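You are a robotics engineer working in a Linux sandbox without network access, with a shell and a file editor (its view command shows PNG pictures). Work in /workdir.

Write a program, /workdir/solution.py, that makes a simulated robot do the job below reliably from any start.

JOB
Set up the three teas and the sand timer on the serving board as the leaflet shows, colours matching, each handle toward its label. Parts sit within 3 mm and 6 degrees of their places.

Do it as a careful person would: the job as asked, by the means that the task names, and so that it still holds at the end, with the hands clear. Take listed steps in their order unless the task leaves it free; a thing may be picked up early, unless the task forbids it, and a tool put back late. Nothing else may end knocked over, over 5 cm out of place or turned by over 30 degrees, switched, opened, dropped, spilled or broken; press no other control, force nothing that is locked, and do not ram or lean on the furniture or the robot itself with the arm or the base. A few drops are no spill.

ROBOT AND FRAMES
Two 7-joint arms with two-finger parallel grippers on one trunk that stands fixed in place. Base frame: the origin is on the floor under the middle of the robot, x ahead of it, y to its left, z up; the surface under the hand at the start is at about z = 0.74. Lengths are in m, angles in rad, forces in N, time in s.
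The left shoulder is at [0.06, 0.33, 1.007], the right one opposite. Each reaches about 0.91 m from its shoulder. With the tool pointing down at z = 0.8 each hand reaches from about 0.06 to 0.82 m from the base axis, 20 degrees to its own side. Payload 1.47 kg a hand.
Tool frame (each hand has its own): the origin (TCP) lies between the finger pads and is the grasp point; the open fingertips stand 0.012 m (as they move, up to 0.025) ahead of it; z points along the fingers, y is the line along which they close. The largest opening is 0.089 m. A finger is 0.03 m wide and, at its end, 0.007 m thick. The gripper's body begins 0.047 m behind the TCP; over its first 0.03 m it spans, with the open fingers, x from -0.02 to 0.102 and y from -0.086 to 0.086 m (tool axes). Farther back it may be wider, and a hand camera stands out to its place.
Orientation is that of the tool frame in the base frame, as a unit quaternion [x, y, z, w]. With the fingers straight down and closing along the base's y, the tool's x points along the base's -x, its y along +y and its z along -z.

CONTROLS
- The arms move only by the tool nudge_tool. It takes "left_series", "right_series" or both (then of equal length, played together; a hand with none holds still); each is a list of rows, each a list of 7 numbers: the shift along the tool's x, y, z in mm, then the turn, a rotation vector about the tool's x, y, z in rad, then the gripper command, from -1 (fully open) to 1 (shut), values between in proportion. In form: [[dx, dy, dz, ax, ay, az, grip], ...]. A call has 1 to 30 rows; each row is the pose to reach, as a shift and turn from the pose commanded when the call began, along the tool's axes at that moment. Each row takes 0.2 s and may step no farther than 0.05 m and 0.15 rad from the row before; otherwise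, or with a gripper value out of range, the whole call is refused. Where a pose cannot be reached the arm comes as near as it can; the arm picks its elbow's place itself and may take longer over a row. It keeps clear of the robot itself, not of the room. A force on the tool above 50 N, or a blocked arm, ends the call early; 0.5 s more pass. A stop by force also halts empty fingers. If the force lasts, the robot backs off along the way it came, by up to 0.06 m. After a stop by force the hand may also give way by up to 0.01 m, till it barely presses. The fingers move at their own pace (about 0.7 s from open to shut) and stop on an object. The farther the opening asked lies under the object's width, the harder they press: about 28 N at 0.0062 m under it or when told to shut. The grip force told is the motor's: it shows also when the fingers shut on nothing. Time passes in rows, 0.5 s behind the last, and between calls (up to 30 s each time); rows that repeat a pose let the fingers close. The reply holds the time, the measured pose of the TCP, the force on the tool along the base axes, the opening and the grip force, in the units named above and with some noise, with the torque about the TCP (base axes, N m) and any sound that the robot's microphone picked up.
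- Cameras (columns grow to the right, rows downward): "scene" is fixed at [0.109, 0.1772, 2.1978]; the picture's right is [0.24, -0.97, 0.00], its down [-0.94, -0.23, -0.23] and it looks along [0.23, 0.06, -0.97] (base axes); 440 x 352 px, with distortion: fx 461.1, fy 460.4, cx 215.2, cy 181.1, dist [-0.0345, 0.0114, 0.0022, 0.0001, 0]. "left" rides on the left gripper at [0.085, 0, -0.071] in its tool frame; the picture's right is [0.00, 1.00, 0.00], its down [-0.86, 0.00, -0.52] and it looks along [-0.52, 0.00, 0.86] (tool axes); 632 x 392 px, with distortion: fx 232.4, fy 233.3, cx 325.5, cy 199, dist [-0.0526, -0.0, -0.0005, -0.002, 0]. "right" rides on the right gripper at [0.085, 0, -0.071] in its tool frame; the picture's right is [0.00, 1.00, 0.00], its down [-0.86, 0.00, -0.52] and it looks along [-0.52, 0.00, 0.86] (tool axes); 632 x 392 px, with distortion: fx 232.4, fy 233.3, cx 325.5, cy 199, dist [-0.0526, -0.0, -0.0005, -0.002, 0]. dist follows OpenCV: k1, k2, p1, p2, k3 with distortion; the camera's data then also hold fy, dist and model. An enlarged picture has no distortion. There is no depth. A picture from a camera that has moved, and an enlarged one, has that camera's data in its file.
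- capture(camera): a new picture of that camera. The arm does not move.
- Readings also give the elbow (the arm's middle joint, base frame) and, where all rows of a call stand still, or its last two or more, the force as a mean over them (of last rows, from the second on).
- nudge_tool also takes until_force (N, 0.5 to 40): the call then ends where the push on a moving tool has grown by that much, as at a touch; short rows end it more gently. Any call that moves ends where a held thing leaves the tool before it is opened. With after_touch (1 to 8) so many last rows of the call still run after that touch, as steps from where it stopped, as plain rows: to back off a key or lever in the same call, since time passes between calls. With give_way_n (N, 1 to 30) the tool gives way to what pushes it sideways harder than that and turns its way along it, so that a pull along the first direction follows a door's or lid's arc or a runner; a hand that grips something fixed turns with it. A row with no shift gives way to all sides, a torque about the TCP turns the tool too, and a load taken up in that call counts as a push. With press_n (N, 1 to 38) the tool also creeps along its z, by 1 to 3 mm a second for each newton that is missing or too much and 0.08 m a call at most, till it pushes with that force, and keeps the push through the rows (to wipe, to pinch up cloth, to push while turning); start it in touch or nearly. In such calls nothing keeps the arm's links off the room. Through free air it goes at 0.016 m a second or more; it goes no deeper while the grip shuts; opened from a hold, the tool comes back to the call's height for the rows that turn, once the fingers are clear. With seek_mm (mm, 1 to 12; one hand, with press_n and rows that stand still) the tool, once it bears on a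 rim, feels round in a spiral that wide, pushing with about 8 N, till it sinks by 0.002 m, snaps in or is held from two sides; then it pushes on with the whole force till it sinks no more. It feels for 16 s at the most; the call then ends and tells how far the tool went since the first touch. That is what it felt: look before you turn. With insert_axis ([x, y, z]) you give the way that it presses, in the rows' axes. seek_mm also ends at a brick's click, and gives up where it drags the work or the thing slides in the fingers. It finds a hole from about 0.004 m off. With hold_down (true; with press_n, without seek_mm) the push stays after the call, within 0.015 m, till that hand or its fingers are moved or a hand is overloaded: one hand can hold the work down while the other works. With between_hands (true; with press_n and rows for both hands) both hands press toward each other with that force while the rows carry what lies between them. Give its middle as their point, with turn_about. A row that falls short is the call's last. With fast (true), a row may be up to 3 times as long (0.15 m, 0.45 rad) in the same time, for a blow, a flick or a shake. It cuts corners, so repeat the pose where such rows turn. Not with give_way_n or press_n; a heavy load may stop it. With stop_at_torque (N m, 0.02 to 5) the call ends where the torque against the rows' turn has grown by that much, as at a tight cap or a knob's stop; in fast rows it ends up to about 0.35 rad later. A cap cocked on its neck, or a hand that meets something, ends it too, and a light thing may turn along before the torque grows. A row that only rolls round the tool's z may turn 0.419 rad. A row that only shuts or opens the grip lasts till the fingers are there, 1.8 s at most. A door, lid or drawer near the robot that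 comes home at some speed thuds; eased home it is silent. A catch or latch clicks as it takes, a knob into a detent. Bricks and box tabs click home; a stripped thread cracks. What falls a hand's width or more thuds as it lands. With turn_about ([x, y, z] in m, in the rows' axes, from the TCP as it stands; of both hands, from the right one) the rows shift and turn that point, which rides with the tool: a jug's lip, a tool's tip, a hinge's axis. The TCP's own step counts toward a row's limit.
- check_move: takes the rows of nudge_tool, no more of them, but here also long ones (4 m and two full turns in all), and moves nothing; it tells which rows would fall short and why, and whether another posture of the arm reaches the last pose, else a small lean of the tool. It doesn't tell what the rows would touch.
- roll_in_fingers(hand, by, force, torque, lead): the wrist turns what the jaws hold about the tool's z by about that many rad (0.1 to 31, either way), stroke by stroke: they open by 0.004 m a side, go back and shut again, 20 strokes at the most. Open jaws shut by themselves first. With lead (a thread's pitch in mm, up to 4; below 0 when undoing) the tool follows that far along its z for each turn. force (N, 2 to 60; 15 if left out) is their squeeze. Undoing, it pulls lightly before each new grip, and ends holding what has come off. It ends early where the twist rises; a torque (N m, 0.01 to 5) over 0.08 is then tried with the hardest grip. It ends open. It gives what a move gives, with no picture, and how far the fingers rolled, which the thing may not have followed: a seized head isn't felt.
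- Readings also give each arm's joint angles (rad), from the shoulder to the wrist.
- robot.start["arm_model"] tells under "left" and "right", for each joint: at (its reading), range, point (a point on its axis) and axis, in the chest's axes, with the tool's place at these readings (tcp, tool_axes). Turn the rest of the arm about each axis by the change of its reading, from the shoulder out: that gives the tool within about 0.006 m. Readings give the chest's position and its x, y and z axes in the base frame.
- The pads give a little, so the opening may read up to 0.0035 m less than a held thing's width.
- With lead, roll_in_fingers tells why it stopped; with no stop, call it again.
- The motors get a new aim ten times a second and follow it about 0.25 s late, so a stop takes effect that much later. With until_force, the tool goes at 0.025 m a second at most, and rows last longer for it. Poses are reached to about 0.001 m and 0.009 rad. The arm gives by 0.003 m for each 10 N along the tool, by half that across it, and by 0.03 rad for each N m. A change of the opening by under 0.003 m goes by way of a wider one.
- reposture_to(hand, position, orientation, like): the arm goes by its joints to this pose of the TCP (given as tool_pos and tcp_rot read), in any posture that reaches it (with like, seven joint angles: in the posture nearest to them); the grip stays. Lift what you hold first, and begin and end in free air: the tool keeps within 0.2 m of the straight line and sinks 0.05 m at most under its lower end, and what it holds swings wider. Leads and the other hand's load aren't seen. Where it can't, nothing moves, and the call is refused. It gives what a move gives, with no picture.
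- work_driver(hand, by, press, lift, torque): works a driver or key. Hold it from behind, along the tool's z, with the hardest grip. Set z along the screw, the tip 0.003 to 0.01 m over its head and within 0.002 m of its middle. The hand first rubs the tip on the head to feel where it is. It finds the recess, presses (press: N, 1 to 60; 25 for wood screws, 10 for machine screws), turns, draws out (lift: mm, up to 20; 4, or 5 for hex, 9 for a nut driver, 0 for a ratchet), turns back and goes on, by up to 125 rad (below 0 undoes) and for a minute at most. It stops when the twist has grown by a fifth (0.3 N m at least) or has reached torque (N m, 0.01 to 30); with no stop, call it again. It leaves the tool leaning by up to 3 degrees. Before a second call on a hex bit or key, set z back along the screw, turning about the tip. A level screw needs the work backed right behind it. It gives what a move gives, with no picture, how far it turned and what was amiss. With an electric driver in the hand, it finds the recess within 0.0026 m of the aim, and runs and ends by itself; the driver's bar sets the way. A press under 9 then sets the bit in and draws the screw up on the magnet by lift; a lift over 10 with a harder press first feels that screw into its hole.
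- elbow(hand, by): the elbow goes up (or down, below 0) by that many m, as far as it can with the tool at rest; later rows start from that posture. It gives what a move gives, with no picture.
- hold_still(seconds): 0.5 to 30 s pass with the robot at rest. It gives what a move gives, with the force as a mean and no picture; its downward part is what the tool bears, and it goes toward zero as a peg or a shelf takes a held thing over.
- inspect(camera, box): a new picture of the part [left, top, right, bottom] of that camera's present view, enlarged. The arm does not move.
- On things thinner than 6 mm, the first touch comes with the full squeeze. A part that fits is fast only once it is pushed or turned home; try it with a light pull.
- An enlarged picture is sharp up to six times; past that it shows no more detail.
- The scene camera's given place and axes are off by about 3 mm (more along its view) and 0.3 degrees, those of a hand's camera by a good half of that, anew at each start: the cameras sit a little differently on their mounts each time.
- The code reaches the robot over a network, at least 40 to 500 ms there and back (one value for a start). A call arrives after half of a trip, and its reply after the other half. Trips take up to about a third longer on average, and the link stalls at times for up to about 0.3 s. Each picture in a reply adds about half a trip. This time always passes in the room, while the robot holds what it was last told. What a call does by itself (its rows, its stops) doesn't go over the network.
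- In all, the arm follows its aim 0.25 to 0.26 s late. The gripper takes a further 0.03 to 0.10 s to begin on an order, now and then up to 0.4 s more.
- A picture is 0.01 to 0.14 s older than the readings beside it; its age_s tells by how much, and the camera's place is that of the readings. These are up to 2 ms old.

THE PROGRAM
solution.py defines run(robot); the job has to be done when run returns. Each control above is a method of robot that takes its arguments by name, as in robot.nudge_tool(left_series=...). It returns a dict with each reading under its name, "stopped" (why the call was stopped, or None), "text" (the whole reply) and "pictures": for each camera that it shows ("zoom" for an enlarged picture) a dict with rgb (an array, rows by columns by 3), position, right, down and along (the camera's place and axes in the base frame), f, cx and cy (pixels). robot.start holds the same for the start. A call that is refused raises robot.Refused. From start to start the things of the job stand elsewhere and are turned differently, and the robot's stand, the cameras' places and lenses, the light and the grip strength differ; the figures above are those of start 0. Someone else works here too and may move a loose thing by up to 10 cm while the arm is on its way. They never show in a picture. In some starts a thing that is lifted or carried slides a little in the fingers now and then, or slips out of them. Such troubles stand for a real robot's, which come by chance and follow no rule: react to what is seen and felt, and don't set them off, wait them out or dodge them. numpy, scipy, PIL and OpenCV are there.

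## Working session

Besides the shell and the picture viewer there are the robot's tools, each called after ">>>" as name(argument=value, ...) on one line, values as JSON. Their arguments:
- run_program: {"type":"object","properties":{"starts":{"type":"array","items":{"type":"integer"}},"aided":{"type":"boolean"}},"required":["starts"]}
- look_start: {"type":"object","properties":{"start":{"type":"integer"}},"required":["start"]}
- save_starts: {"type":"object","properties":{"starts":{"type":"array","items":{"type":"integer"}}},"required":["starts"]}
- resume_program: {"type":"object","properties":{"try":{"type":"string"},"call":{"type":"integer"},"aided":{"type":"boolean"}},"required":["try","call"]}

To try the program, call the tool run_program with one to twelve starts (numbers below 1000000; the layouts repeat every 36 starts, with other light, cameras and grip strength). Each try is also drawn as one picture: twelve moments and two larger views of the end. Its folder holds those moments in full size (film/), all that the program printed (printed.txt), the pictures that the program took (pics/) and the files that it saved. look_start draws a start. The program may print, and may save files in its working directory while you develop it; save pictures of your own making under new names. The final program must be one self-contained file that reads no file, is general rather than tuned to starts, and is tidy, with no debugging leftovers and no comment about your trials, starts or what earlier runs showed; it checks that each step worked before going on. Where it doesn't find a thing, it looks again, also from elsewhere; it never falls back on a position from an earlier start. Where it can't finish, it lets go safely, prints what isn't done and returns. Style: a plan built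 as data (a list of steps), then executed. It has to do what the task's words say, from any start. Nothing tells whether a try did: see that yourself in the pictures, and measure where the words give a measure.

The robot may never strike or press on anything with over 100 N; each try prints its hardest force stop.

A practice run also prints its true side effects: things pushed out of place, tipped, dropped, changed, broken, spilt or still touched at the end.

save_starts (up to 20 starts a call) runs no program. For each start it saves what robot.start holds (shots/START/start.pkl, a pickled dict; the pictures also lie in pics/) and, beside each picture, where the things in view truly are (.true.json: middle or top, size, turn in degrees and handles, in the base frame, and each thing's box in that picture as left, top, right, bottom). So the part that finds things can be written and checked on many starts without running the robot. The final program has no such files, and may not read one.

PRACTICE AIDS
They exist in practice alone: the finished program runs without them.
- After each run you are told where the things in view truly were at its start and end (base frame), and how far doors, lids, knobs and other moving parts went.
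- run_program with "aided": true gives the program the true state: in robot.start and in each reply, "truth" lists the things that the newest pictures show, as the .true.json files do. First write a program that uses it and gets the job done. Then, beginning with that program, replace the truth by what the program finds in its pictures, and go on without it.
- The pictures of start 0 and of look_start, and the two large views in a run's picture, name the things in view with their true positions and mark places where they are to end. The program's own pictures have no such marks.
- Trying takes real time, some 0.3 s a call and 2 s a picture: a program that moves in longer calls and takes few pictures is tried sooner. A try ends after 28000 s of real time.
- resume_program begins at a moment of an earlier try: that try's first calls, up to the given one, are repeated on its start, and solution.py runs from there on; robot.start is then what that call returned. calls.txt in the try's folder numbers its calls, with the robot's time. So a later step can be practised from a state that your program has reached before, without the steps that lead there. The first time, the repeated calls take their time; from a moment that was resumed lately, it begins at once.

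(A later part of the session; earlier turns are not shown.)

>>> run_program(starts=[6,9,13], aided=true)

```text
start 6: the program ran to its end; ended at 356 s after 198 calls; force stops 0; side effects: none; picture: runs/023_start6/film.png
truly, at the start (base frame, m): serving board middle [0.656, 0.065, 0.75], turned 68.0 degrees; glass holder middle [0.798, 0.34, 0.772], turned 65.0 degrees; tea glass middle [0.506, 0.437, 0.789], turned -81.0 degrees; black strainer middle [0.395, -0.066, 0.769], turned -99.0 degrees; black strainer lid middle [0.441, 0.224, 0.753], turned 90.0 degrees; glass holder middle [0.61, 0.458, 0.772], turned -54.0 degrees; tea glass middle [0.792, -0.251, 0.789], turned -71.0 degrees; green strainer middle [0.424, 0.31, 0.769], turned -67.0 degrees; green strainer lid middle [0.453, 0.147, 0.753], turned -69.0 degrees; glass holder middle [0.559, -0.382, 0.772], turned -71.0 degrees; tea glass middle [0.625, -0.276, 0.789], turned 38.0 degrees; pink strainer middle [0.531, -0.202, 0.769], turned -101.0 degrees; pink strainer lid middle [0.457, 0.054, 0.753], turned 74.0 degrees; sand timer middle [0.407, -0.18, 0.778], turned -42.0 degrees
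truly, at the end (base frame, m): serving board middle [0.656, 0.065, 0.75], turned 68.0 degrees; glass holder middle [0.798, 0.34, 0.772], turned 65.0 degrees; tea glass middle [0.506, 0.437, 0.789], turned -81.0 degrees; black strainer middle [0.442, -0.12, 0.769], turned -98.0 degrees; black strainer lid middle [0.441, 0.224, 0.753], turned 90.0 degrees; glass holder middle [0.61, 0.458, 0.772], turned -54.0 degrees; tea glass middle [0.792, -0.251, 0.789], turned -71.0 degrees; green strainer middle [0.424, 0.31, 0.769], turned -67.0 degrees; green strainer lid middle [0.453, 0.147, 0.753], turned -69.0 degrees; glass holder middle [0.559, -0.382, 0.772], turned -71.0 degrees; tea glass middle [0.505, -0.229, 0.789], turned 26.0 degrees; pink strainer middle [0.545, -0.19, 0.769], turned -96.0 degrees; pink strainer lid middle [0.457, 0.054, 0.753], turned 74.0 degrees; sand timer middle [0.63, 0.374, 0.756], turned -15.0 degrees; tea leaflet middle [0.914, 0.047, 0.873], turned -88.0 degrees
[c52 p7] glass under 5 force 2.3:2.1 3.0:4.8 w 0.0569 True held tilt 5 [0.5, 0.5, 2.0] end tilt 0 [ 9. 12. -1.]
[c66 p10] the pink strainer is not where it was
[c93 p14] the black strainer is not under the hand
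[c151 p21] timer under 1.1 force 1.3:0.7 1.4:0.7 1.5:0.5 1.6:1.4 w 0.0317 True held tilt 8 [-0.2, 0.0, 0.3] end tilt 0 [-4. 12.  0.]
[c198 p28] timer under 1.8 force 1.4:0.6 1.8:0.7 2.0:2.1 w 0.0317 True held tilt 38 [0.4, 0.4, -0.4] end tilt 90 [  4.   4. -22.]

start 9: the program ran to its end; ended at 494 s after 255 calls; force stops 0; side effects: none; picture: runs/023_start9/film.png
truly, at the start (base frame, m): serving board middle [0.596, 0.201, 0.75], turned -81.0 degrees; glass holder middle [0.435, 0.22, 0.772], turned 173.0 degrees; tea glass middle [0.435, 0.584, 0.789], turned -157.0 degrees; black strainer middle [0.316, 0.043, 0.769], turned 84.0 degrees; black strainer lid middle [0.507, 0.436, 0.753], turned -3.0 degrees; glass holder middle [0.829, 0.593, 0.772], turned 21.0 degrees; tea glass middle [0.487, -0.221, 0.789], turned 152.0 degrees; green strainer middle [0.676, 0.658, 0.769], turned 80.0 degrees; green strainer lid middle [0.421, 0.07, 0.753], turned 36.0 degrees; glass holder middle [0.717, -0.062, 0.772], turned 58.0 degrees; tea glass middle [0.569, -0.085, 0.789], turned 0.0 degrees; pink strainer middle [0.349, -0.133, 0.769], turned -55.0 degrees; pink strainer lid middle [0.333, 0.127, 0.753], turned 93.0 degrees; sand timer middle [0.352, 0.304, 0.778], turned 163.0 degrees; tea leaflet middle [0.84, 0.274, 0.873], turned -84.0 degrees
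truly, at the end (base frame, m): serving board middle [0.596, 0.201, 0.75], turned -81.0 degrees; glass holder middle [0.435, 0.22, 0.772], turned 173.0 degrees; tea glass middle [0.435, 0.584, 0.789], turned -157.0 degrees; black strainer middle [0.316, 0.043, 0.769], turned 84.0 degrees; black strainer lid middle [0.507, 0.436, 0.753], turned -3.0 degrees; glass holder middle [0.829, 0.593, 0.772], turned 21.0 degrees; tea glass middle [0.487, -0.228, 0.789], turned 151.0 degrees; green strainer middle [0.676, 0.658, 0.769], turned 80.0 degrees; green strainer lid middle [0.421, 0.07, 0.753], turned 36.0 degrees; glass holder middle [0.717, -0.062, 0.772], turned 58.0 degrees; tea glass middle [0.507, -0.178, 0.79], turned 85.0 degrees; pink strainer middle [0.315, -0.086, 0.765], turned 83.0 degrees; pink strainer lid middle [0.333, 0.127, 0.753], turned 93.0 degrees; sand timer middle [0.405, 0.339, 0.756], turned 31.0 degrees; tea leaflet middle [0.84, 0.274, 0.873], turned -84.0 degrees
[c53 p7] glass under 5 force 2.3:3.8 w 0.0571 True held tilt 1 [0.3, -0.8, -0.1] end tilt 1 [ 1. -6. -1.]
[c102 p14] glass under 5 force 2.3:2.9 2.8:4.6 w 0.0569 True held tilt 6 [-0.2, 0.2, 2.5] end tilt 4 [10. -9.  0.]
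[c157 p21] pink strainer under 2 force 1.5:0.5 1.9:0.9 2.1:0.5 2.5:0.6 2.9:5.2 2.1:0.1 2.6:0.0 w 0.0582 True held tilt 79 [-0.4, 0.1, -1.2] end tilt 79 [-45.  -1.  -4.]
[c207 p28] timer under 1.1 force 1.3:0.6 1.4:0.7 1.5:0.5 1.6:0.8 w 0.0311 True held tilt 12 [-0.3, 0.5, -0.6] end tilt 0 [16. -5.  0.]
[c255 p35] timer under 1.8 force 1.4:0.7 1.7:0.7 2.0:1.9 w 0.0314 True held tilt 47 [0.0, -0.2, -0.4] end tilt 90 [ 11.   2. -22.]

start 13: the program ran to its end; ended at 466 s after 224 calls; force stops 0; side effects: none; picture: runs/023_start13/film.png
truly, at the start (base frame, m): serving board middle [0.557, 0.111, 0.75], turned -83.0 degrees; glass holder middle [0.474, 0.382, 0.772], turned 178.0 degrees; tea glass middle [0.689, 0.496, 0.789], turned 33.0 degrees; black strainer middle [0.348, -0.25, 0.769], turned -78.0 degrees; black strainer lid middle [0.406, 0.159, 0.753], turned -86.0 degrees; glass holder middle [0.499, 0.541, 0.772], turned -25.0 degrees; tea glass middle [0.687, -0.313, 0.789], turned -119.0 degrees; green strainer middle [0.338, 0.386, 0.769], turned -119.0 degrees; green strainer lid middle [0.321, 0.04, 0.753], turned -145.0 degrees; glass holder middle [0.666, -0.185, 0.772], turned -143.0 degrees; tea glass middle [0.44, -0.131, 0.789], turned 109.0 degrees; pink strainer middle [0.506, -0.271, 0.769], turned -159.0 degrees; pink strainer lid middle [0.342, 0.263, 0.753], turned -112.0 degrees; sand timer middle [0.419, -0.398, 0.778], turned 109.0 degrees; tea leaflet middle [0.783, 0.171, 0.873], turned -96.0 degrees
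truly, at the end (base frame, m): serving board middle [0.557, 0.111, 0.75], turned -83.0 degrees; glass holder middle [0.474, 0.382, 0.772], turned 178.0 degrees; tea glass middle [0.689, 0.496, 0.789], turned 33.0 degrees; black strainer middle [0.313, -0.322, 0.766], turned -12.0 degrees; black strainer lid middle [0.406, 0.159, 0.753], turned -86.0 degrees; glass holder middle [0.499, 0.541, 0.772], turned -25.0 degrees; tea glass middle [0.687, -0.313, 0.789], turned -119.0 degrees; green strainer middle [0.338, 0.386, 0.769], turned -119.0 degrees; green strainer lid middle [0.321, 0.04, 0.753], turned -145.0 degrees; glass holder middle [0.666, -0.185, 0.772], turned -143.0 degrees; tea glass middle [0.394, -0.081, 0.789], turned -101.0 degrees; pink strainer middle [0.506, -0.271, 0.769], turned -159.0 degrees; pink strainer lid middle [0.342, 0.263, 0.753], turned -112.0 degrees; sand timer middle [0.419, -0.398, 0.778], turned 109.0 degrees
[c51 p7] glass under 5 force 2.3:2.8 2.8:2.4 3.5:6.1 w 0.0567 True held tilt 5 [1.1, 1.1, 3.3] end tilt 0 [10.  2. -1.]
[c92 p14] glass under 5 force 2.3:2.1 3.0:5.5 w 0.0569 True held tilt 2 [0.8, 1.4, 4.0] end tilt 0 [ 3.  2. -1.]
[c148 p21] black strainer under 2 force 1.5:0.1 2.0:0.1 2.5:1.9 w 0.059 False held tilt 11 [-0.4, -0.5, -0.9] end tilt 0 [10. -0. -0.]
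[c204 p28] black strainer under 3.5 force 1.9:0.9 2.5:3.8 w 0.0591 True held tilt 44 [0.6, -1.0, -0.5] end tilt 78 [-27.  -5.  -3.]
[c220 p31] the black strainer is not where it was
```

```bash
cd /workdir; ls; wc -l src/*.py; cat build.sh; cat src/10_geometry.py
```

```text
build.sh
dev
lay.py
pics
plot.py
reach.py
runs
shots
solution.py
src
start0
v
  310 src/10_geometry.py
  290 src/20_vision.py
  246 src/30_finding.py
  280 src/40_planning.py
  137 src/50_arm.py
  518 src/60_job.py
 1781 total
cd /workdir
if [ -n "$1" ]; then cat src/*.py > solution.py; for h in "$@"; do cat dev/$h.py >> solution.py; done; else cat src/*.py | grep -v '#DBG' > solution.py; fi
python -c "import ast;ast.parse(open('solution.py').read())"
"""Sets up three teas and a sand timer on the serving board, in the leaflet's order.

The hand cameras find every thing by fitting its outline to the edges in their pictures. Each step
of the plan takes one part, measures how it hangs in the fingers, sets it on its seat by touch and
looks whether it sits right. Lengths are in metres, except in the tables marked as millimetres.
"""
import contextlib
import functools
import itertools
from collections import Counter
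from dataclasses import dataclass, replace

import cv2
import numpy as np
from scipy.interpolate import CubicSpline
from scipy.ndimage import maximum_filter
from scipy.optimize import least_squares, linear_sum_assignment
from scipy.spatial.transform import Rotation

MM = 1e-3
DEG = np.pi / 180
EX, EY, EZ = np.eye(3)
TABLE_Z = 0.74


# ---------------------------------------------------------------- frames

def frame(position=(0, 0, 0), turn=(0, 0, 0)):
    """A 4 x 4 pose from a position and a rotation vector."""
    pose = np.eye(4)
    pose[:3, :3] = Rotation.from_rotvec(turn).as_matrix()
    pose[:3, 3] = position
    return pose


def upright(position, yaw=0.0):
    return frame(position, EZ * yaw)


def apply(pose, points):
    return np.asarray(points) @ pose[:3, :3].T + pose[:3, 3]


def inverse(pose):
    return np.linalg.inv(pose)


def shifted(pose, shift):
    return frame(shift) @ pose


def displaced(pose, twist, pivot):
    """The pose shifted by twist[:3] and turned by twist[3:] about a pivot."""
    return frame(pivot + twist[:3], twist[3:]) @ shifted(pose, -pivot)


def turn_of(pose):
    return Rotation.from_matrix(pose[:3, :3]).as_rotvec()


def yaw_of(pose):
    return np.arctan2(pose[1, 0] - pose[0, 1], pose[0, 0] + pose[1, 1])


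def lean_of(pose):
    return np.arccos(np.clip(pose[2, 2], -1, 1))


def wrap(angle):
    return (angle + np.pi) % (2 * np.pi) - np.pi


def norm(vectors):
    return np.linalg.norm(vectors, axis=-1)


def unit(vectors):
    return vectors / np.maximum(norm(vectors), 1e-12)[..., None]


def slide(direction, extent):
    """A freedom of a fit: a shift of up to that extent along a direction."""
    return np.r_[direction, 0, 0, 0] * extent


def swivel(axis, extent):
    """A freedom of a fit: a turn of up to that angle about an axis."""
    return np.r_[0, 0, 0, axis] * extent


def on_plane(extent):
    return [slide(EX, extent), slide(EY, extent)]


# ---------------------------------------------------------------- shapes

def circle(radius, height, count=48, centre=(0, 0)):
    """Points on a level circle and their tangents, as rows of six numbers."""
    angle = np.arange(count) * 2 * np.pi / count
    cos, sin, zero = np.cos(angle), np.sin(angle), np.zeros(count)
    return np.c_[centre[0] + radius * cos, centre[1] + radius * sin, height + zero, -sin, cos, zero]


def polyline(corners, spacing):
    """Points along straight pieces and their tangents, as rows of six numbers."""
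    rows = []
    for start, end in itertools.pairwise(np.asarray(corners, float)):
        count = max(1, round(norm(end - start) / spacing))
        share = (np.arange(count)[:, None] + 0.5) / count
        rows.append(np.c_[start + share * (end - start), np.tile(unit(end - start), (count, 1))])
    return np.vstack(rows)


class RoundShape:
    """A turned part with its foot at the origin; all arguments are (radius, height) in mm.

    hull is its profile, rims are the circles that show as edges, bands those that show only from
    near, flanks the cones whose silhouette shows, and handle is the middle line of a tube on the side of -y.
    """
    TUBE = 2.9 * MM

    def __init__(self, hull, rims, bands=(), flanks=(), handle=()):
        self.hull = np.array(hull) * MM
        self.radius, self.height = self.hull.max(axis=0)
        self.rims = np.vstack([circle(r * MM, z * MM, 48 if r > 10 else 20) for r, z in rims])
        self.bands = [circle(r * MM, z * MM) for r, z in bands]
        self.flanks = np.array(flanks) * MM
        profile = polyline([(0, 0, 0), *[(r, 0, z) for r, z in self.hull], (0, 0, self.height)], 1.4 * MM)
        self.skin = np.vstack([circle(r, z, int(r / (0.22 * MM)) + 1)[:, :3] for r, _, z in profile[:, :3]])
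        if handle:
            curve = CubicSpline(np.linspace(0, 1, len(handle)), [(0, -r * MM, z * MM) for r, z in handle])
            self.handle = polyline(curve(np.linspace(0, 1, 61)), 1)
            tube = [self.handle[:, :3] + np.array(side) * self.TUBE for side in itertools.product((-1, 0, 1), repeat=3)]
            self.skin = np.vstack([self.skin, *tube])

    def edges(self, eye):
        rows = [self.rims, *self.bands] if norm(eye) < 0.26 else [self.rims]
        for (r0, z0), (r1, z1) in self.flanks:
            cos = (r0 + (r1 - r0) / (z1 - z0) * (eye[2] - z0)) / max(norm(eye[:2]), 1e-6)
            if abs(cos) < 0.95:
                for angle in np.arctan2(eye[1], eye[0]) + np.array([-1, 1]) * np.arccos(cos):
                    out = np.array([np.cos(angle), np.sin(angle), 0])
                    rows.append(polyline([out * r0 + EZ * z0, out * r1 + EZ * z1], 4 * MM))
        return np.vstack(rows)

    def handle_edges(self, eye):
        middle, tangents = self.handle[:, :3], self.handle[:, 3:]
        across = unit(np.cross(tangents, eye - middle))
        rows = np.vstack([np.c_[middle + side * self.TUBE * across, tangents] for side in (-1, 1)])
        apart = norm(np.cross(unit(rows[:, :3] - eye)[:, None], middle - eye)).min(axis=1)
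        return rows[apart > 0.93 * self.TUBE]

    def hides(self, points, eye):
        """Which points (in the part's frame) the part covers from that eye."""
        ray = unit(eye - points)
        nearest = ((EZ * self.height / 2 - points) * ray).sum(axis=1)
        along = np.maximum(nearest - 0.06, 0)[:, None] + np.arange(1, 120, 1.5) * MM
        probe = points[:, None] + ray[:, None] * along[..., None]
        wall = np.interp(probe[..., 2], self.hull[:, 1], self.hull[:, 0], left=0)
        return ((norm(probe[..., :2]) < wall - 0.5 * MM) & (probe[..., 2] < self.height - 1.5 * MM)).any(axis=1)


class FlatShape:
    """A thing whose edges are the same from every side; skin holds points all over its upper face."""
    height = 0.0

    def __init__(self, skin, *rows):
        self.skin, self.rows = skin, np.vstack(rows)

    def edges(self, eye):
        return self.rows

    def hides(self, points, eye):
        return np.zeros(len(points), bool)


def grid(low, high, spacing):
    """Points that fill a box, no farther apart than the spacing."""
    counts = np.ceil(np.subtract(high, low) / spacing).astype(int) + 1
    steps = [np.linspace(*limits) for limits in zip(low, high, counts)]
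    return np.stack(np.meshgrid(*steps, indexing="ij"), axis=-1).reshape(-1, len(steps))


def rectangle(half_x, half_y, height):
    return [(i * half_x, j * half_y, height) for i, j in ((-1, -1), (1, -1), (1, 1), (-1, 1), (-1, -1))]


BOARD_HALF = np.array([180, 70]) * MM
BOARD_FLOOR, BOARD_TOP = 12 * MM, 20 * MM
TEA_RINGS = np.array([(-125, 16), (-30, 16), (65, 16)]) * MM
TIMER_RING = np.array([143, 16]) * MM
LABEL_Y = -52 * MM
LEAFLET_HALF, LEAFLET_DEPTH, LEAFLET_HEIGHT = 210 * MM, 151 * MM, 267 * MM


def on_leaflet(x, up):
    """A point on the leaflet's face, which leans back from the origin; up runs from 0 to 1."""
    return x, up * LEAFLET_DEPTH, np.interp(up, [0, 1], [3 * MM, LEAFLET_HEIGHT])


TIMER_PROFILE = dict(hull=[(16, 0), (16, 6), (11, 6.1), (11, 69.9), (16, 70), (16, 76)],
                     rims=[(15.9, 75.55), (15.9, 70.25), (15.9, 6.1), (15.9, 1)])
LYING_TIMER = RoundShape(**TIMER_PROFILE, flanks=[((r, 8), (r, 68)) for r in (10.6, 11, 13, 13.4)])
SHAPES = {
    "holder": RoundShape(
        hull=[(30, 0), (30, 3), (23, 9), (23, 12), (29, 16), (29, 62), (29.8, 64)],
        rims=[(29.8, 62.4), (28.6, 62.4), (30, 1)], flanks=[((29, 18), (29, 60))],
        bands=[(28.85, 56.2), (29.05, 55), (28.9, 23.85), (29.1, 22.6), (28.85, 16.45)],
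        handle=[(29.8, 53.2), (41.4, 59.3), (47.5, 59.6), (55.7, 53.8), (56.4, 43.3), (54.3, 34.9), (42.7, 25.7),
                (29.7, 25.5)]),
    "glass": RoundShape(
        hull=[(24, 0), (25, 2), (29, 98)],
        rims=[(29.1, 98.3), (26.6, 98.3), (25.1, 2.4)], flanks=[((25.3, 8), (28.6, 90))]),
    "strainer": RoundShape(
        hull=[(20.5, 0), (25, 46), (30, 46.5), (30, 48.5), (26, 48.6), (26, 59)],
        rims=[(25.95, 58.4), (22.15, 58.4), (29.75, 47.5), (20.45, 1.6)], flanks=[((20.8, 3), (25, 44))]),
    "lid": RoundShape(
        hull=[(21, 0), (21, 6.9), (27, 7), (27, 10.4), (7, 13), (7, 27)],
        rims=[(26.75, 10.4), (26.75, 7.6), (6.9, 26.8)], flanks=[((7, 15), (7, 25))]),
    "timer": RoundShape(**TIMER_PROFILE),
    "board": FlatShape(
        grid((*-BOARD_HALF, BOARD_TOP), (*BOARD_HALF, BOARD_TOP), 1.4 * MM),
        polyline(rectangle(*BOARD_HALF, BOARD_TOP), 8 * MM),
        *[circle(r * MM, z * MM, centre=ring) for ring in TEA_RINGS for r, z in ((34.6, 18.1), (31, 16.6))],
        *[circle(r * MM, z * MM, 32, TIMER_RING) for r, z in ((20.4, 20.2), (16.8, 18.7))]),
    "leaflet": FlatShape(
        np.column_stack(on_leaflet(*grid((-LEAFLET_HALF, 0), (LEAFLET_HALF, 1.3), (1.4 * MM, 0.009)).T)),
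        *[polyline([on_leaflet(-LEAFLET_HALF, up), on_leaflet(LEAFLET_HALF, up)], 16 * MM) for up in (0, 0.46, 0.9, 1)],
        *[polyline([on_leaflet(x * MM, 0), on_leaflet(x * MM, 0.9)], 12 * MM) for x in (-210, -100, 0, 100, 210)]),
}


@dataclass(eq=False)
class Thing:
    """A thing at a pose; askew marks a part that fell onto something, and may rest at any height and tilt."""
    kind: str
    pose: np.ndarray
    colour: str | None = None
    askew: bool = False

    @property
    def shape(self):
        return LYING_TIMER if self.kind == "timer" and self.lies else SHAPES[self.kind]

    @property
    def foot(self):
        return self.pose[:3, 3]

    @property
    def top(self):
        return apply(self.pose, EZ * self.shape.height)

    @property
    def middle(self):
        return (self.foot + self.top) / 2

    @property
    def lies(self):
        return lean_of(self.pose) > 45 * DEG

    def points(self, every=1):
        """Points all over the thing, or only every so many of them."""
        return apply(self.pose, self.shape.skin[::every])

    def leeway(self, extent):
        """The freedoms of a fit: a shift over the table, and a turn or a tilt for the things that can show one."""
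        if self.askew:
            return on_plane(extent) + [slide(EZ, extent)] + [swivel(axis, extent / 0.04) for axis in self.pose.T[:2, :3]]
        if self.lies:
            return on_plane(extent) + [swivel(EZ, extent / 0.05)]
        return on_plane(extent) + ([swivel(EZ, DEG)] if self.kind == "board" else [])

    def at(self, pose):
        return replace(self, pose=pose)

    def hides(self, points, eye):
        local = inverse(self.pose)
        return self.shape.hides(apply(local, points), apply(local, eye))

    def __str__(self):
        return f"{self.colour} {self.kind}" if self.colour else self.kind


# ---------------------------------------------------------------- the hand

MAX_OPENING = 0.089
CAMERA_AT = np.array([0.085, 0.0, -0.071])
CAMERA_ON_HAND = frame(CAMERA_AT, -31.14 * DEG * EY) @ frame(turn=90 * DEG * EZ)


def fingertip(opening):
    """How far the fingertips stand ahead of the TCP."""
    return np.interp(opening, [0, 0.015, 0.04, 0.06, 0.075, 0.089], [25, 24.6, 23.3, 20.5, 17, 12]) * MM


def hand_boxes(opening):
    """The hand as boxes (low corner, high corner) in the tool frame; the finger plates come first."""
    half, tip = opening / 2 / MM, fingertip(opening) / MM
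    elbow = min(half + 51, 86)
    finger = [((-16, half, tip - 41), (16, half + 9, tip)),
              ((-9, half + 9, tip - 41), (9, half + 15, tip - 8)),
              ((-16, half + 2, tip - 56), (16, half + 21, tip - 41)),
              ((-16, half - 8, tip - 72), (16, half + 14, tip - 56)),
              ((-8, half + 14, tip - 68), (8, half + 38, tip - 53)),
              ((-8, 45, tip - 100), (8, elbow, tip - 67))]
    boxes = [box for low, high in finger
             for box in ((low, high), ((low[0], -high[1], low[2]), (high[0], -low[1], high[2])))]
    boxes += [((-21, -53, -55), (23, 53, -47)), ((-21, -53, -150), (35, 53, -55)), ((-50, -18, -115), (-21, 18, -72)),
              ((35, -8, -125), (75, 8, -85)), ((68, -16, -104), (112, 16, -60))]
    return np.array(boxes) * MM
```

```bash
cd /workdir; cat src/20_vision.py
```

```text
# ---------------------------------------------------------------- pictures

def contrast_field(rgb):
    """The structure tensor (xx, xy, yy) of a colour picture, relative to its local brightness."""
    red, green, blue = cv2.split(cv2.GaussianBlur(rgb, (0, 0), 0.7))
    grey = (red + green + blue) / 3
    layers = cv2.merge([grey, 1.2 * (red - green), (red + green) / 2 - blue])
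    light = 8 * (cv2.GaussianBlur(grey, (0, 0), 6) + 25)[..., None]
    dx, dy = cv2.Sobel(layers, -1, 1, 0) / light, cv2.Sobel(layers, -1, 0, 1) / light
    return cv2.merge([(dx * dx).sum(axis=2), (dx * dy).sum(axis=2), (dy * dy).sum(axis=2)])


def direction_field(tensor, noise):
    """Edge directions as doubled angles, with a length from 0 (no edge) to 1 (a clear edge)."""
    xx, xy, yy = cv2.split(tensor)
    return cv2.merge([xx - yy, 2 * xy]) / (xx + yy + np.float32(noise ** 2))[..., None]


def sample(image, pixels, method=cv2.INTER_LINEAR):
    """The picture's values at pixels of shape (rows, columns, 2)."""
    return cv2.remap(image, pixels.astype(np.float32), None, method)


def given_pose(picture):
    axes = np.column_stack([picture[name] for name in ("right", "down", "along")])
    return frame(picture["position"], Rotation.from_matrix(axes).as_rotvec())


class Camera:
    """The errors of a hand camera's given poses: bias is fixed in the base frame, mount rides with the hand."""

    def __init__(self):
        self.on_hand, self.bias, self.mount = CAMERA_ON_HAND, np.eye(4), np.eye(4)
        self.rows, self.gaps = [np.eye(3, 6, 3)], [np.zeros((3, 2))]

    def compare(self, given, hand):
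        """Learns the bias, and the given pose on the hand, from the tool's pose at the time of a picture."""
        expected = hand @ CAMERA_ON_HAND
        self.rows.append(np.c_[np.eye(3), hand[:3, :3]])
        self.gaps.append(np.c_[(given - expected)[:3, 3], turn_of(given @ inverse(expected))])
        bias, offset = np.split(np.linalg.lstsq(np.vstack(self.rows), np.vstack(self.gaps), rcond=None)[0], 2)
        self.bias, self.on_hand = frame(*bias.T), displaced(CAMERA_ON_HAND, offset.T.ravel(), CAMERA_AT)

    def unbiased(self, given):
        pose = np.eye(4)
        pose[:3, :3], pose[:3, 3] = self.bias[:3, :3].T @ given[:3, :3], (given - self.bias)[:3, 3]
        return pose


class View:
    """A hand camera's picture, taken with the fingers at some opening."""

    def __init__(self, picture, camera, opening):
        self.given, self.camera, self.opening = given_pose(picture), camera, opening
        self.focus = np.array([picture["f"], picture.get("fy", picture["f"])])
        self.centre = np.array([picture["cx"], picture["cy"]])
        self.distortion = picture.get("dist", (0, 0, 0, 0, 0))
        self.rgb = picture["rgb"].astype(np.float32)
        self.size = np.array(self.rgb.shape[1::-1])
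        self.tensor = contrast_field(self.rgb)
        self.strength = np.sqrt(self.tensor[..., 0] + self.tensor[..., 2])
        self.noise = max(3 * float(np.percentile(self.strength, 35)), 0.012)
        self.kept, self.blurred = np.ones_like(self.strength), {}

    def directions(self, blur):
        blur = round(blur, 1)
        if blur not in self.blurred:
            self.blurred[blur] = cv2.GaussianBlur(direction_field(self.tensor, self.noise), (0, 0), blur)
        return self.blurred[blur]

    @property
    def pose(self):
        return self.camera.unbiased(self.given) @ self.camera.mount

    @property
    def hand(self):
        return self.camera.unbiased(self.given) @ inverse(self.camera.on_hand)

    @property
    def eye(self):
        return self.pose[:3, 3]

    def project(self, points):
        local = apply(inverse(self.pose), points)
        x, y = np.moveaxis(np.clip(local[..., :2] / np.maximum(local[..., 2:], 1e-3), -2, 2), -1, 0)
        k1, k2, p1, p2, k3 = self.distortion
        if k1:
            r2 = np.minimum(x * x + y * y, 4)
            radial = 1 + r2 * (k1 + r2 * (k2 + r2 * k3))
            x, y = (x * radial + 2 * p1 * x * y + p2 * (r2 + 2 * x * x),
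                    y * radial + 2 * p2 * x * y + p1 * (r2 + 2 * y * y))
        return np.stack([x, y], axis=-1) * self.focus + self.centre

    def frames(self, pixels, margin=3):
        return ((pixels > margin) & (pixels < self.size - 1 - margin)).all(axis=-1)

    def behind_hand(self, points):
        """Which points the fingers or the palm cover."""
        local = inverse(self.hand)
        eye, boxes = apply(local, self.eye), hand_boxes(self.opening)[:-2]
        ray = (apply(local, points) - eye)[:, None] + 1e-9
        low, high = (boxes[:, 0] - MM - eye) / ray, (boxes[:, 1] + MM - eye) / ray
        enter, leave = np.minimum(low, high).max(axis=2), np.maximum(low, high).min(axis=2)
        return ((enter < leave) & (enter < 1) & (leave > 0)).any(axis=1)

    def shows(self, points, things=()):
        """Which points lie in the picture, covered neither by the hand nor by one of the things."""
        seen = self.frames(self.project(points))
        seen[seen] = ~self.behind_hand(points[seen])
        rays = unit(points - self.eye)
        for thing in things:
            near = seen & (norm(np.cross(rays, thing.middle - self.eye)) < 0.06)
            if near.any():
                seen[near] = ~thing.hides(points[near], self.eye)
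        return seen

    def colours(self, points, things=()):
        points = points[self.shows(points, things)]
        return sample(self.rgb, self.project(points)[None])[0] if len(points) else np.zeros((0, 3))

    def wipe(self, things, earlier=None):
        """Wipes out the edges of some things, and those that an earlier picture from the same place had too."""
        old = np.zeros_like(self.strength)
        if earlier:
            corners = [view.project(circle(0.2, TABLE_Z, 4, self.eye)[:, :3]) for view in (earlier, self)]
            clear = earlier.strength * earlier.kept * (earlier.strength > earlier.noise)
            old = cv2.warpPerspective(clear, cv2.getPerspectiveTransform(*np.float32(corners)), self.size)
        for thing in things:
            columns, rows = self.project(thing.points()).clip(0, self.size - 1).astype(int).T
            old[rows, columns] = np.inf
        self.kept[maximum_filter(old, 5) > 0.7 * self.strength] = 0
        self.tensor, self.blurred = self.tensor * self.kept[..., None], {}

    def rectified(self, corner, cell, shape, height):
        """The edge directions laid on a level plane (rows along x, columns along y), and where they are valid."""
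        rows, columns = np.indices(shape, dtype=np.float32)
        points = np.dstack([corner[0] + cell * rows, corner[1] + cell * columns, np.full(shape, height)])
        pixels = self.project(points).astype(np.float32)
        valid = self.frames(pixels)
        coarse = self.behind_hand(points[::4, ::4].reshape(-1, 3)).reshape(points[::4, ::4].shape[:2])
        valid &= ~np.kron(maximum_filter(coarse, 3), np.ones((4, 4), bool))[:shape[0], :shape[1]]
        rgb = cv2.remap(self.rgb, pixels, None, cv2.INTER_LINEAR, borderMode=cv2.BORDER_REPLICATE)
        return direction_field(contrast_field(rgb), self.noise) * (valid * sample(self.kept, pixels))[..., None], valid


class Outline:
    """The edges that a thing should show in a view, or only some of them, and how they move when the thing does."""

    def __init__(self, view, thing, others=(), edges=None):
        eye = apply(inverse(thing.pose), view.eye)
        rows = (edges or thing.shape.edges)(eye)
        rows = rows[~thing.shape.hides(rows[:, :3], eye)]
        points, tangents = apply(thing.pose, rows[:, :3]), rows[:, 3:] @ thing.pose[:3, :3].T
        seen = view.shows(points, others)
        self.view, self.points, self.share = view, points[seen], seen.mean() if len(seen) else 0.0
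        self.pixels = view.project(self.points)
        along = unit(view.project(self.points + 1e-4 * tangents[seen]) - self.pixels)
        self.normals = along[:, ::-1] * (-1, 1)
        self.doubled = np.c_[self.normals[:, 0] ** 2 - self.normals[:, 1] ** 2, 2 * self.normals.prod(axis=1)]

    def __len__(self):
        return len(self.points)

    def flow(self, twists, pivot):
        """Pixel shifts, of shape (twists, points, 2), that the twists give."""
        speed = twists[:, None, :3] + np.cross(twists[:, None, 3:], self.points - pivot)
        return (self.view.project(self.points + 0.01 * speed) - self.pixels) / 0.01

    def slopes(self, twists, pivot):
        """Pixel shifts along the normals, of shape (points, twists), that the twists give."""
        return (self.flow(twists, pivot) * self.normals).sum(axis=2).T

    def support(self, shifts=0.0, blur=0.6):
        """How clearly each point, moved by the shifts, lies on an edge of its own direction."""
        pixels = (self.pixels + shifts).reshape(-1, len(self), 2)
        return (sample(self.view.directions(blur), pixels) * self.doubled).sum(axis=2)

    def offsets(self, reach):
        """The distance in pixels along each normal to the nearest clear edge, NaN where there is none."""
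        steps = np.arange(-reach, reach + 0.05, 0.1)
        pixels = self.pixels[:, None] + self.normals[:, None] * steps[:, None]
        xx, xy, yy = np.moveaxis(sample(self.view.tensor, pixels, cv2.INTER_CUBIC), -1, 0)
        nx, ny = self.normals.T[..., None]
        across = xx * nx * nx + 2 * xy * nx * ny + yy * ny * ny
        peak = (across == maximum_filter(across, (1, 7))) & (across > 0.75 * (xx + yy))
        peak &= across > (0.7 * self.view.noise) ** 2
        peak[:, [0, -1]] = False
        best = np.argmax(peak * np.abs(across) ** 0.25 * np.exp(-(steps / reach) ** 2), axis=1)
        return np.where(peak.any(axis=1), steps[best], np.nan)


def outlines(views, thing, others=(), edges=None):
    found = [Outline(view, thing, others, edges) for view in views]
    return [outline for outline in found if len(outline) >= 10]


def match(views, thing, others=(), edges=None):
    """How well the pictures show the thing at its pose, from 0 to 1."""
    found = outlines(views, thing, others, edges)
    return sum(o.support().sum() for o in found) / (sum(map(len, found)) + 15)


def solve_robustly(rows, offsets, taken):
    """The step that brings model edges onto seen edges, with little weight on strays.

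    A spring pulls each freedom back against what was taken of it; it decides where the edges tell little.
    """
    rows, offsets = rows[np.isfinite(offsets)], offsets[np.isfinite(offsets)]
    step, spring = np.zeros(len(taken)), 15 * np.eye(len(taken))
    for scale in (2.0, 1.0, 0.6, 0.5, 0.5):
        weighted = rows.T / (1 + ((offsets - rows @ step) / scale) ** 2)
        step = np.linalg.solve(weighted @ rows + spring, weighted @ offsets - spring @ taken)
    return step


def search(views, thing, freedoms, others=()):
    """The thing moved, within its freedoms, to about where the pictures support it best."""
    twists, scale = np.array(freedoms), 1.0
    trials = np.random.default_rng(0).uniform(-1, 1, (min(25 * 3 ** len(twists), 1500), len(twists)))
    trials[0] = 0
    while found := outlines(views, thing, others):
        flows = [outline.flow(twists * scale, thing.top) for outline in found]
        spreads = [np.sqrt((flow ** 2).sum(axis=2).mean(axis=1).max()) for flow in flows]
        score = sum(outline.support(np.tensordot(trials, flow, 1), max(0.6, spread / 9)).sum(axis=1)
                    for outline, flow, spread in zip(found, flows, spreads))
        best = trials[np.argmax(score * (1 - 0.03 * norm(trials) ** 2))]
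        thing = thing.at(displaced(thing.pose, best @ twists * scale, thing.top))
        if max(spreads) < 2.5:
            break
        scale *= 0.3 if len(twists) < 3 else 0.5
    return thing


def refine(views, thing, freedoms, others=(), edges=None, reaches=(2.5, 1.5, 1.2)):
    """The thing moved, within its freedoms, exactly onto the edges nearby."""
    twists, taken = np.array(freedoms), np.zeros(len(freedoms))
    for reach in reaches:
        found = outlines(views, thing, others, edges)
        if not found:
            break
        rows = np.vstack([o.slopes(twists, thing.top) for o in found])
        offsets = np.concatenate([o.offsets(reach) for o in found])
        step = solve_robustly(rows, offsets, taken)
        taken += step
        thing = thing.at(displaced(thing.pose, step @ twists, thing.top))
    return thing


def fit(views, thing, freedoms, others=()):
    """The thing fitted to the pictures, and how well they show it there."""
    thing = refine(views, search(views, thing, freedoms, others), freedoms, others)
    return thing, match(views, thing, others)


def fit_handle(views, thing, others=(), span=np.pi):
    """The holder turned about its axis, by up to span, to where its handle shows, and how well."""
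    def turned(angle):
        return thing.at(thing.pose @ upright((0, 0, 0), angle))

    handle = thing.shape.handle_edges
    angles = np.linspace(-span, span, 2 * min(round(span / (0.5 * DEG)), 90) + 1)
    best = turned(max(angles, key=lambda angle: match(views, turned(angle), others, handle)))
    best = refine(views, best, [swivel(thing.pose[:3, 2], 3 * DEG)], others, handle)
    return best, match(views, best, others, handle)


def fit_load(view, load):
    """A held part fitted to a picture; it may have slid along the pads, or turned between them."""
    closing = view.hand[:3, 1]

    def freedoms(along, sinking, pitching):
        return [slide(unit(np.cross(closing, EZ)), along), slide(closing, MM), slide(EZ, sinking),
                swivel(closing, pitching)]

    def fitted(guess, searched):
        found = refine([view], search([view], guess, searched), slight, reaches=(4, 3, 2, 1.5, 1.2))
        return found, match([view], found)

    def credit(found, score):
        return score - 0.05 - 0.01 * lean_of(found.pose @ inverse(load.pose)) / DEG

    slight = freedoms(2 * MM, MM, DEG)
    kept = fitted(load, slight[:2])
    if kept[1] > 0.72:
        return kept
    guesses = [load.at(shifted(load.pose, -EZ * sunk * MM)) for sunk in range(-4, 33, 4)]
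    slid = max((fitted(guess, freedoms(5 * MM, 3 * MM, 7 * DEG)) for guess in guesses), key=lambda pair: credit(*pair))
    return slid if credit(*slid) > kept[1] else kept
```

```bash
cd /workdir; cat src/30_finding.py
```

```text
# ---------------------------------------------------------------- finding things

TABLE_AREA = np.array([(0.18, -0.66), (1.12, 0.92)])
COLOURS = ("black", "green", "pink")
LANDMARKS = {"holder": [(29.1, 64)], "glass": [(29, 98), (26.6, 98)], "strainer": [(25.8, 59), (22, 59)],
             "lid": [(27, 10), (7, 26)], "timer": [(16, 76)]}
COLOURED_RIM = {"strainer": (24, 59), "lid": (19, 11.5)}
LYING_LEAN = {"glass": 87.6 * DEG, "strainer": 78.5 * DEG, "timer": 90 * DEG}
LEAST_MATCH = 0.4


class Chart:
    """The edges of several views laid on level planes over an area, to search for circles and lines."""
    CELL = 2 * MM

    def __init__(self, views, area):
        self.views, self.corner = views, area[0]
        self.shape = tuple(((area[1] - area[0]) / self.CELL).astype(int))
        self.planes = {}

    def plane(self, height):
        if height not in self.planes:
            laid = [view.rectified(self.corner, self.CELL, self.shape, TABLE_Z + height) for view in self.views]
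            total, count = np.sum([field for field, _ in laid], axis=0), np.sum([valid for _, valid in laid], axis=0)
            self.planes[height] = total / (count + 0.2).astype(np.float32)[..., None]
        return self.planes[height]

    def votes(self, rows):
        """For each cell, how well the edges (all at one height) show when they are centred on it."""
        half = int(np.abs(rows[:, :2]).max() / self.CELL) + 3
        kernel = np.zeros((2 * half + 1, 2 * half + 1, 2), np.float32)
        cells = np.round(rows[:, :2] / self.CELL).astype(int) + half
        tx, ty = rows[:, 3], rows[:, 4]
        np.add.at(kernel, tuple(cells.T), np.c_[tx * tx - ty * ty, -2 * tx * ty] / len(rows))
        field = self.plane(rows[0, 2])
        return sum(cv2.filter2D(field[..., i], -1, kernel[..., i], borderType=cv2.BORDER_CONSTANT) for i in (0, 1))

    def circle_votes(self, circles):
        return np.mean([self.votes(circle(r * MM, z * MM, 200)) for r, z in circles], axis=0)

    def peaks(self, votes, count, apart=15 * MM):
        """The table points with the most votes, each with its votes."""
        cells = np.argwhere((votes == maximum_filter(votes, int(2 * apart / self.CELL))) & (votes > 0.1))
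        cells = cells[np.argsort(-votes[tuple(cells.T)])[:count]]
        return [(np.r_[self.corner + cell * self.CELL, TABLE_Z], votes[tuple(cell)]) for cell in cells]

    def value(self, votes, points):
        return sample(votes, ((points[..., :2] - self.corner) / self.CELL)[..., ::-1])


def best_views(views, thing, count=3):
    """The views that show most of the thing, from nearest."""
    def worth(view):
        return view.shows(apply(thing.pose, thing.shape.edges(EZ)[::4, :3])).mean() / norm(view.eye - thing.top)

    return sorted(views, key=worth)[-count:]


def find_board(chart):
    """The board, from its row of rings."""
    big, small = chart.circle_votes([(31, 18), (35, 18)]), chart.circle_votes([(16.8, 18), (20.8, 18)])
    rings = np.c_[np.vstack([TEA_RINGS, TIMER_RING]), np.zeros(4)]
    guesses = []
    for point, _ in chart.peaks(big, 5):
        for ring in rings[:3]:
            poses = [upright(point, yaw) @ frame(-ring) for yaw in np.arange(0, 360, 0.5) * DEG]
            places = np.array([apply(pose, rings) for pose in poses])
            votes = chart.value(big, places[:, :3]).sum(axis=1) + chart.value(small, places[:, 3:])[:, 0]
            guesses.append((votes.max(), Thing("board", poses[np.argmax(votes)])))
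    guesses = [board for _, board in sorted(guesses, key=lambda guess: -guess[0])[:4]]
    return best_fit(chart.views, guesses, on_plane(5 * MM) + [swivel(EZ, 2 * DEG)])


def find_leaflet(chart):
    """The leaflet, from the line on which it stands and from the printed frames above that line."""
    lines = []
    for yaw in np.arange(-120, -60, 1.0) * DEG:
        along = upright((0, 0, 0), yaw)[:3, 0] * LEAFLET_HALF
        votes = chart.votes(polyline([-along, along], MM))
        lines += [(score, upright(point, yaw)) for point, score in chart.peaks(votes, 30, apart=5 * MM)]
    distinct = []
    for _, pose in sorted(lines, key=lambda pair: -pair[0]):
        if len(distinct) < 80 and all(norm(apply(other, pose[:3, 3]) / (0.05, 0.006, 1)) > 1 for other in distinct):
            distinct.append(inverse(pose))
    guesses = []
    for pose in map(inverse, distinct):
        shifts = np.arange(-50, 51, 1.5) * MM
        found = outlines(chart.views, Thing("leaflet", pose))
        support = sum(o.support(shifts[:, None, None] * o.flow(slide(pose[:3, 0], 1)[None], EZ), 1.5).sum(axis=1)
                      for o in found)
        guess = Thing("leaflet", pose @ frame(EX * shifts[np.argmax(support)]))
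        guesses.append((np.max(support) / (sum(map(len, found)) + 100), guess))
    guesses = [leaflet for _, leaflet in sorted(guesses, key=lambda pair: -pair[0])[:4]]
    return best_fit(chart.views, guesses, on_plane(10 * MM) + [swivel(EZ, 2 * DEG)])


def best_fit(views, guesses, freedoms):
    fits = [fit(best_views(views, guess, 4), guess, freedoms) for guess in guesses]
    thing, score = max(fits, key=lambda pair: pair[1], default=(None, 0))
    return thing if score > LEAST_MATCH else None


def table_colour(views):
    return np.median(np.vstack([view.rgb[::6, ::6].reshape(-1, 3) for view in views]), axis=0)


def colour_name(rgb, table):
    """Which tea colour some pixels have, under the light that the table's colour tells."""
    if len(rgb) < 5:
        return None
    red, green, blue = np.median(rgb, axis=0) / table
    if red > 1.35 * green and red > 0.35:
        return "pink"
    if green > 1.35 * red and green > 0.15:
        return "green"
    return "black" if green < 0.65 else None


def part_colour(views, part):
    radius, height = COLOURED_RIM[part.kind]
    points = apply(part.pose, circle(radius * MM, height * MM)[:, :3])
    return colour_name(np.vstack([view.colours(points) for view in views]), table_colour(views))


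def label_colours(views, board):
    """The colour of the label in front of each tea ring: the greenest, the reddest and the one between."""
    patch = np.array([(side * x, y, 0) for side in (-1, 1) for x in range(24, 30) for y in range(-5, 6)]) * MM
    redness = []
    for x, _ in TEA_RINGS:
        points = apply(board.pose, patch + (x, LABEL_Y, BOARD_FLOOR))
        red, green, _ = np.median(np.vstack([view.colours(points) for view in views]), axis=0)
        redness.append(red / green)
    return [("green", "black", "pink")[rank] for rank in np.argsort(np.argsort(redness))]


def find_parts(chart, wanted, known):
    """Standing parts for as many of the wanted (kind, colour) pairs as show clear of the known things."""
    wanted, candidates = list(wanted), []
    for kind in dict.fromkeys(kind for kind, _ in wanted):
        for point, _ in chart.peaks(chart.circle_votes(LANDMARKS[kind]), 14):
            guess = Thing(kind, upright(point))
            if not any(overlap(guess, thing) for thing in known):
                views = best_views(chart.views, guess)
                part, score = fit(views, guess, on_plane(4 * MM), known)
                part.colour = part_colour(views, part) if kind in COLOURED_RIM else None
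                candidates.append((score, part))
    found = []
    for score, part in sorted(candidates, key=lambda pair: -pair[0]):
        if score > LEAST_MATCH and (part.kind, part.colour) in wanted \
                and not any(overlap(part, other) for other in found):
            wanted.remove((part.kind, part.colour))
            found.append(fit_handle(best_views(chart.views, part, 2), part)[0] if part.kind == "holder" else part)
    return found


def fallen_votes(chart, kind):
    """The poses, over the origin, in which a fallen part may rest, each with the chart's votes for it."""
    yield frame(EZ * BOARD_FLOOR), chart.circle_votes(np.add(LANDMARKS[kind], (0, BOARD_FLOOR / MM)))
    for floor, heading in itertools.product((0, BOARD_FLOOR), np.arange(0, 360, 10) * DEG if kind in LYING_LEAN else []):
        part = Thing(kind, upright((0, 0, 0), heading) @ frame(turn=EY * LYING_LEAN[kind]))
        pose = shifted(part.pose, (*-part.middle[:2], floor - part.points()[:, 2].min()))
        eye = apply(inverse(pose), EZ)
        rows = part.shape.edges(eye)
        rows = rows[~part.shape.hides(rows[:, :3], eye)]
        points, tangents = apply(pose, rows[:, :3]), rows[:, 3:] @ pose[:3, :3].T
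        points[:, 2] = floor + part.shape.radius
        yield pose, chart.votes(np.c_[points, tangents])


def fit_fallen(views, guess, known):
    """A fallen part fitted to the pictures from a rough guess, and how well they show it there."""
    return fit(views, search(views, guess, guess.leeway(10 * MM), known), guess.leeway(4 * MM), known)


def find_fallen(chart, kind, colour, known):
    """A part that lies on its side or stands on the board, from views in which all other edges are wiped out."""
    terrain, guesses = Terrain(known), []
    for pose, votes in fallen_votes(chart, kind):
        for point, count in chart.peaks(votes, 3):
            guess = Thing(kind, shifted(pose, point), colour)
            points = guess.points(20)
            guess.askew = terrain.heights[terrain.cells(points)].any()
            if guess.askew or points[:, 2].min() < TABLE_Z + MM:
                guesses.append((count, guess))
    fits = []
    for _, guess in sorted(guesses, key=lambda pair: -pair[0])[:16]:
        views = best_views(chart.views, guess)
        part, score = fit_fallen(views, guess, known)
        debug('      cand', part.middle, 'lean %.0f score %.2f' % (lean_of(part.pose) / DEG, score), part.askew, level=2)  #DBG
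        if score > 0.3 and (colour is None or part_colour(views, part) == colour):
            fits.append((score, fit_handle(views, part)[0] if kind == "holder" else part))
    return max(fits, key=lambda pair: pair[0], default=(0, None))[1]


def find_on_seat(views, place, known):
    """A part that fell into or onto the part below its place; None unless each of its landmarks shows there."""
    views = best_views(views, place)
    part, _ = fit_fallen(views, replace(place, askew=True), known)
    if any(match(views, part, known, lambda _: circle(r * MM, z * MM)) < 0.56 for r, z in LANDMARKS[part.kind]):
        return None
    return part if part.top[2] > place.top[2] + 3 * MM else place.at(upright((*part.top[:2], place.foot[2])))


def sighting(view, part, things):
    """Where, in the camera's frame, a picture shows the middle of a part's top; None unless it shows clearly."""
    others = [thing for thing in things if thing is not part]
    if Outline(view, part, others).share > 0.75:
        seen, score = fit([view], part, on_plane(6 * MM) + [slide(unit(part.top - view.eye), 6 * MM)], others)
        if score > 0.55:
            return apply(inverse(view.pose), seen.top)
    return None


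def calibrate(cameras, views, parts, things):
    """Corrects the cameras' mounts and the parts' places so that all sightings of the parts agree."""
    spreads = np.r_[([2 * MM] * 3 + [0.2 * DEG] * 3) * len(cameras), [5 * MM] * 2 * len(parts)]
    starts = [part.pose for part in parts]
    sightings = [(view, part, point) for view in views for part in parts
                 if (point := sighting(view, part, things)) is not None]

    def sighting_misfit(view, part, point):
        gap, distance = apply(inverse(view.pose), part.top) - point, norm(point)
        across = np.cross(gap, unit(point)) / (0.1 * MM + 0.3 * distance / view.focus[0])
        return np.r_[across, gap @ unit(point) / (0.5 * MM * (distance / 0.15) ** 3)]

    def misfit(errors):
        mount_errors, shifts = np.split(errors * spreads, [6 * len(cameras)])
        for camera, error in zip(cameras, mount_errors.reshape(-1, 6)):
            camera.mount = frame(error[:3], error[3:])
        for part, start, shift in zip(parts, starts, shifts.reshape(-1, 2)):
            part.pose = shifted(start, (*shift, 0))
        return np.concatenate([errors / 2] + list(itertools.starmap(sighting_misfit, sightings)))

    misfit(least_squares(misfit, np.zeros(len(spreads)), loss="soft_l1").x)


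def overlap(part, thing):
    """Whether a part standing on the table would be inside another thing."""
    x, y, _ = apply(inverse(thing.pose), part.foot)
    if thing.kind == "board":
        return abs(x) < BOARD_HALF[0] and abs(y) < BOARD_HALF[1]
    if thing.kind == "leaflet":
        return abs(x) < LEAFLET_HALF and 0 < y < 2 * LEAFLET_DEPTH
    return norm((part.foot - thing.foot)[:2]) < 0.8 * (part.shape.radius + thing.shape.radius)
```

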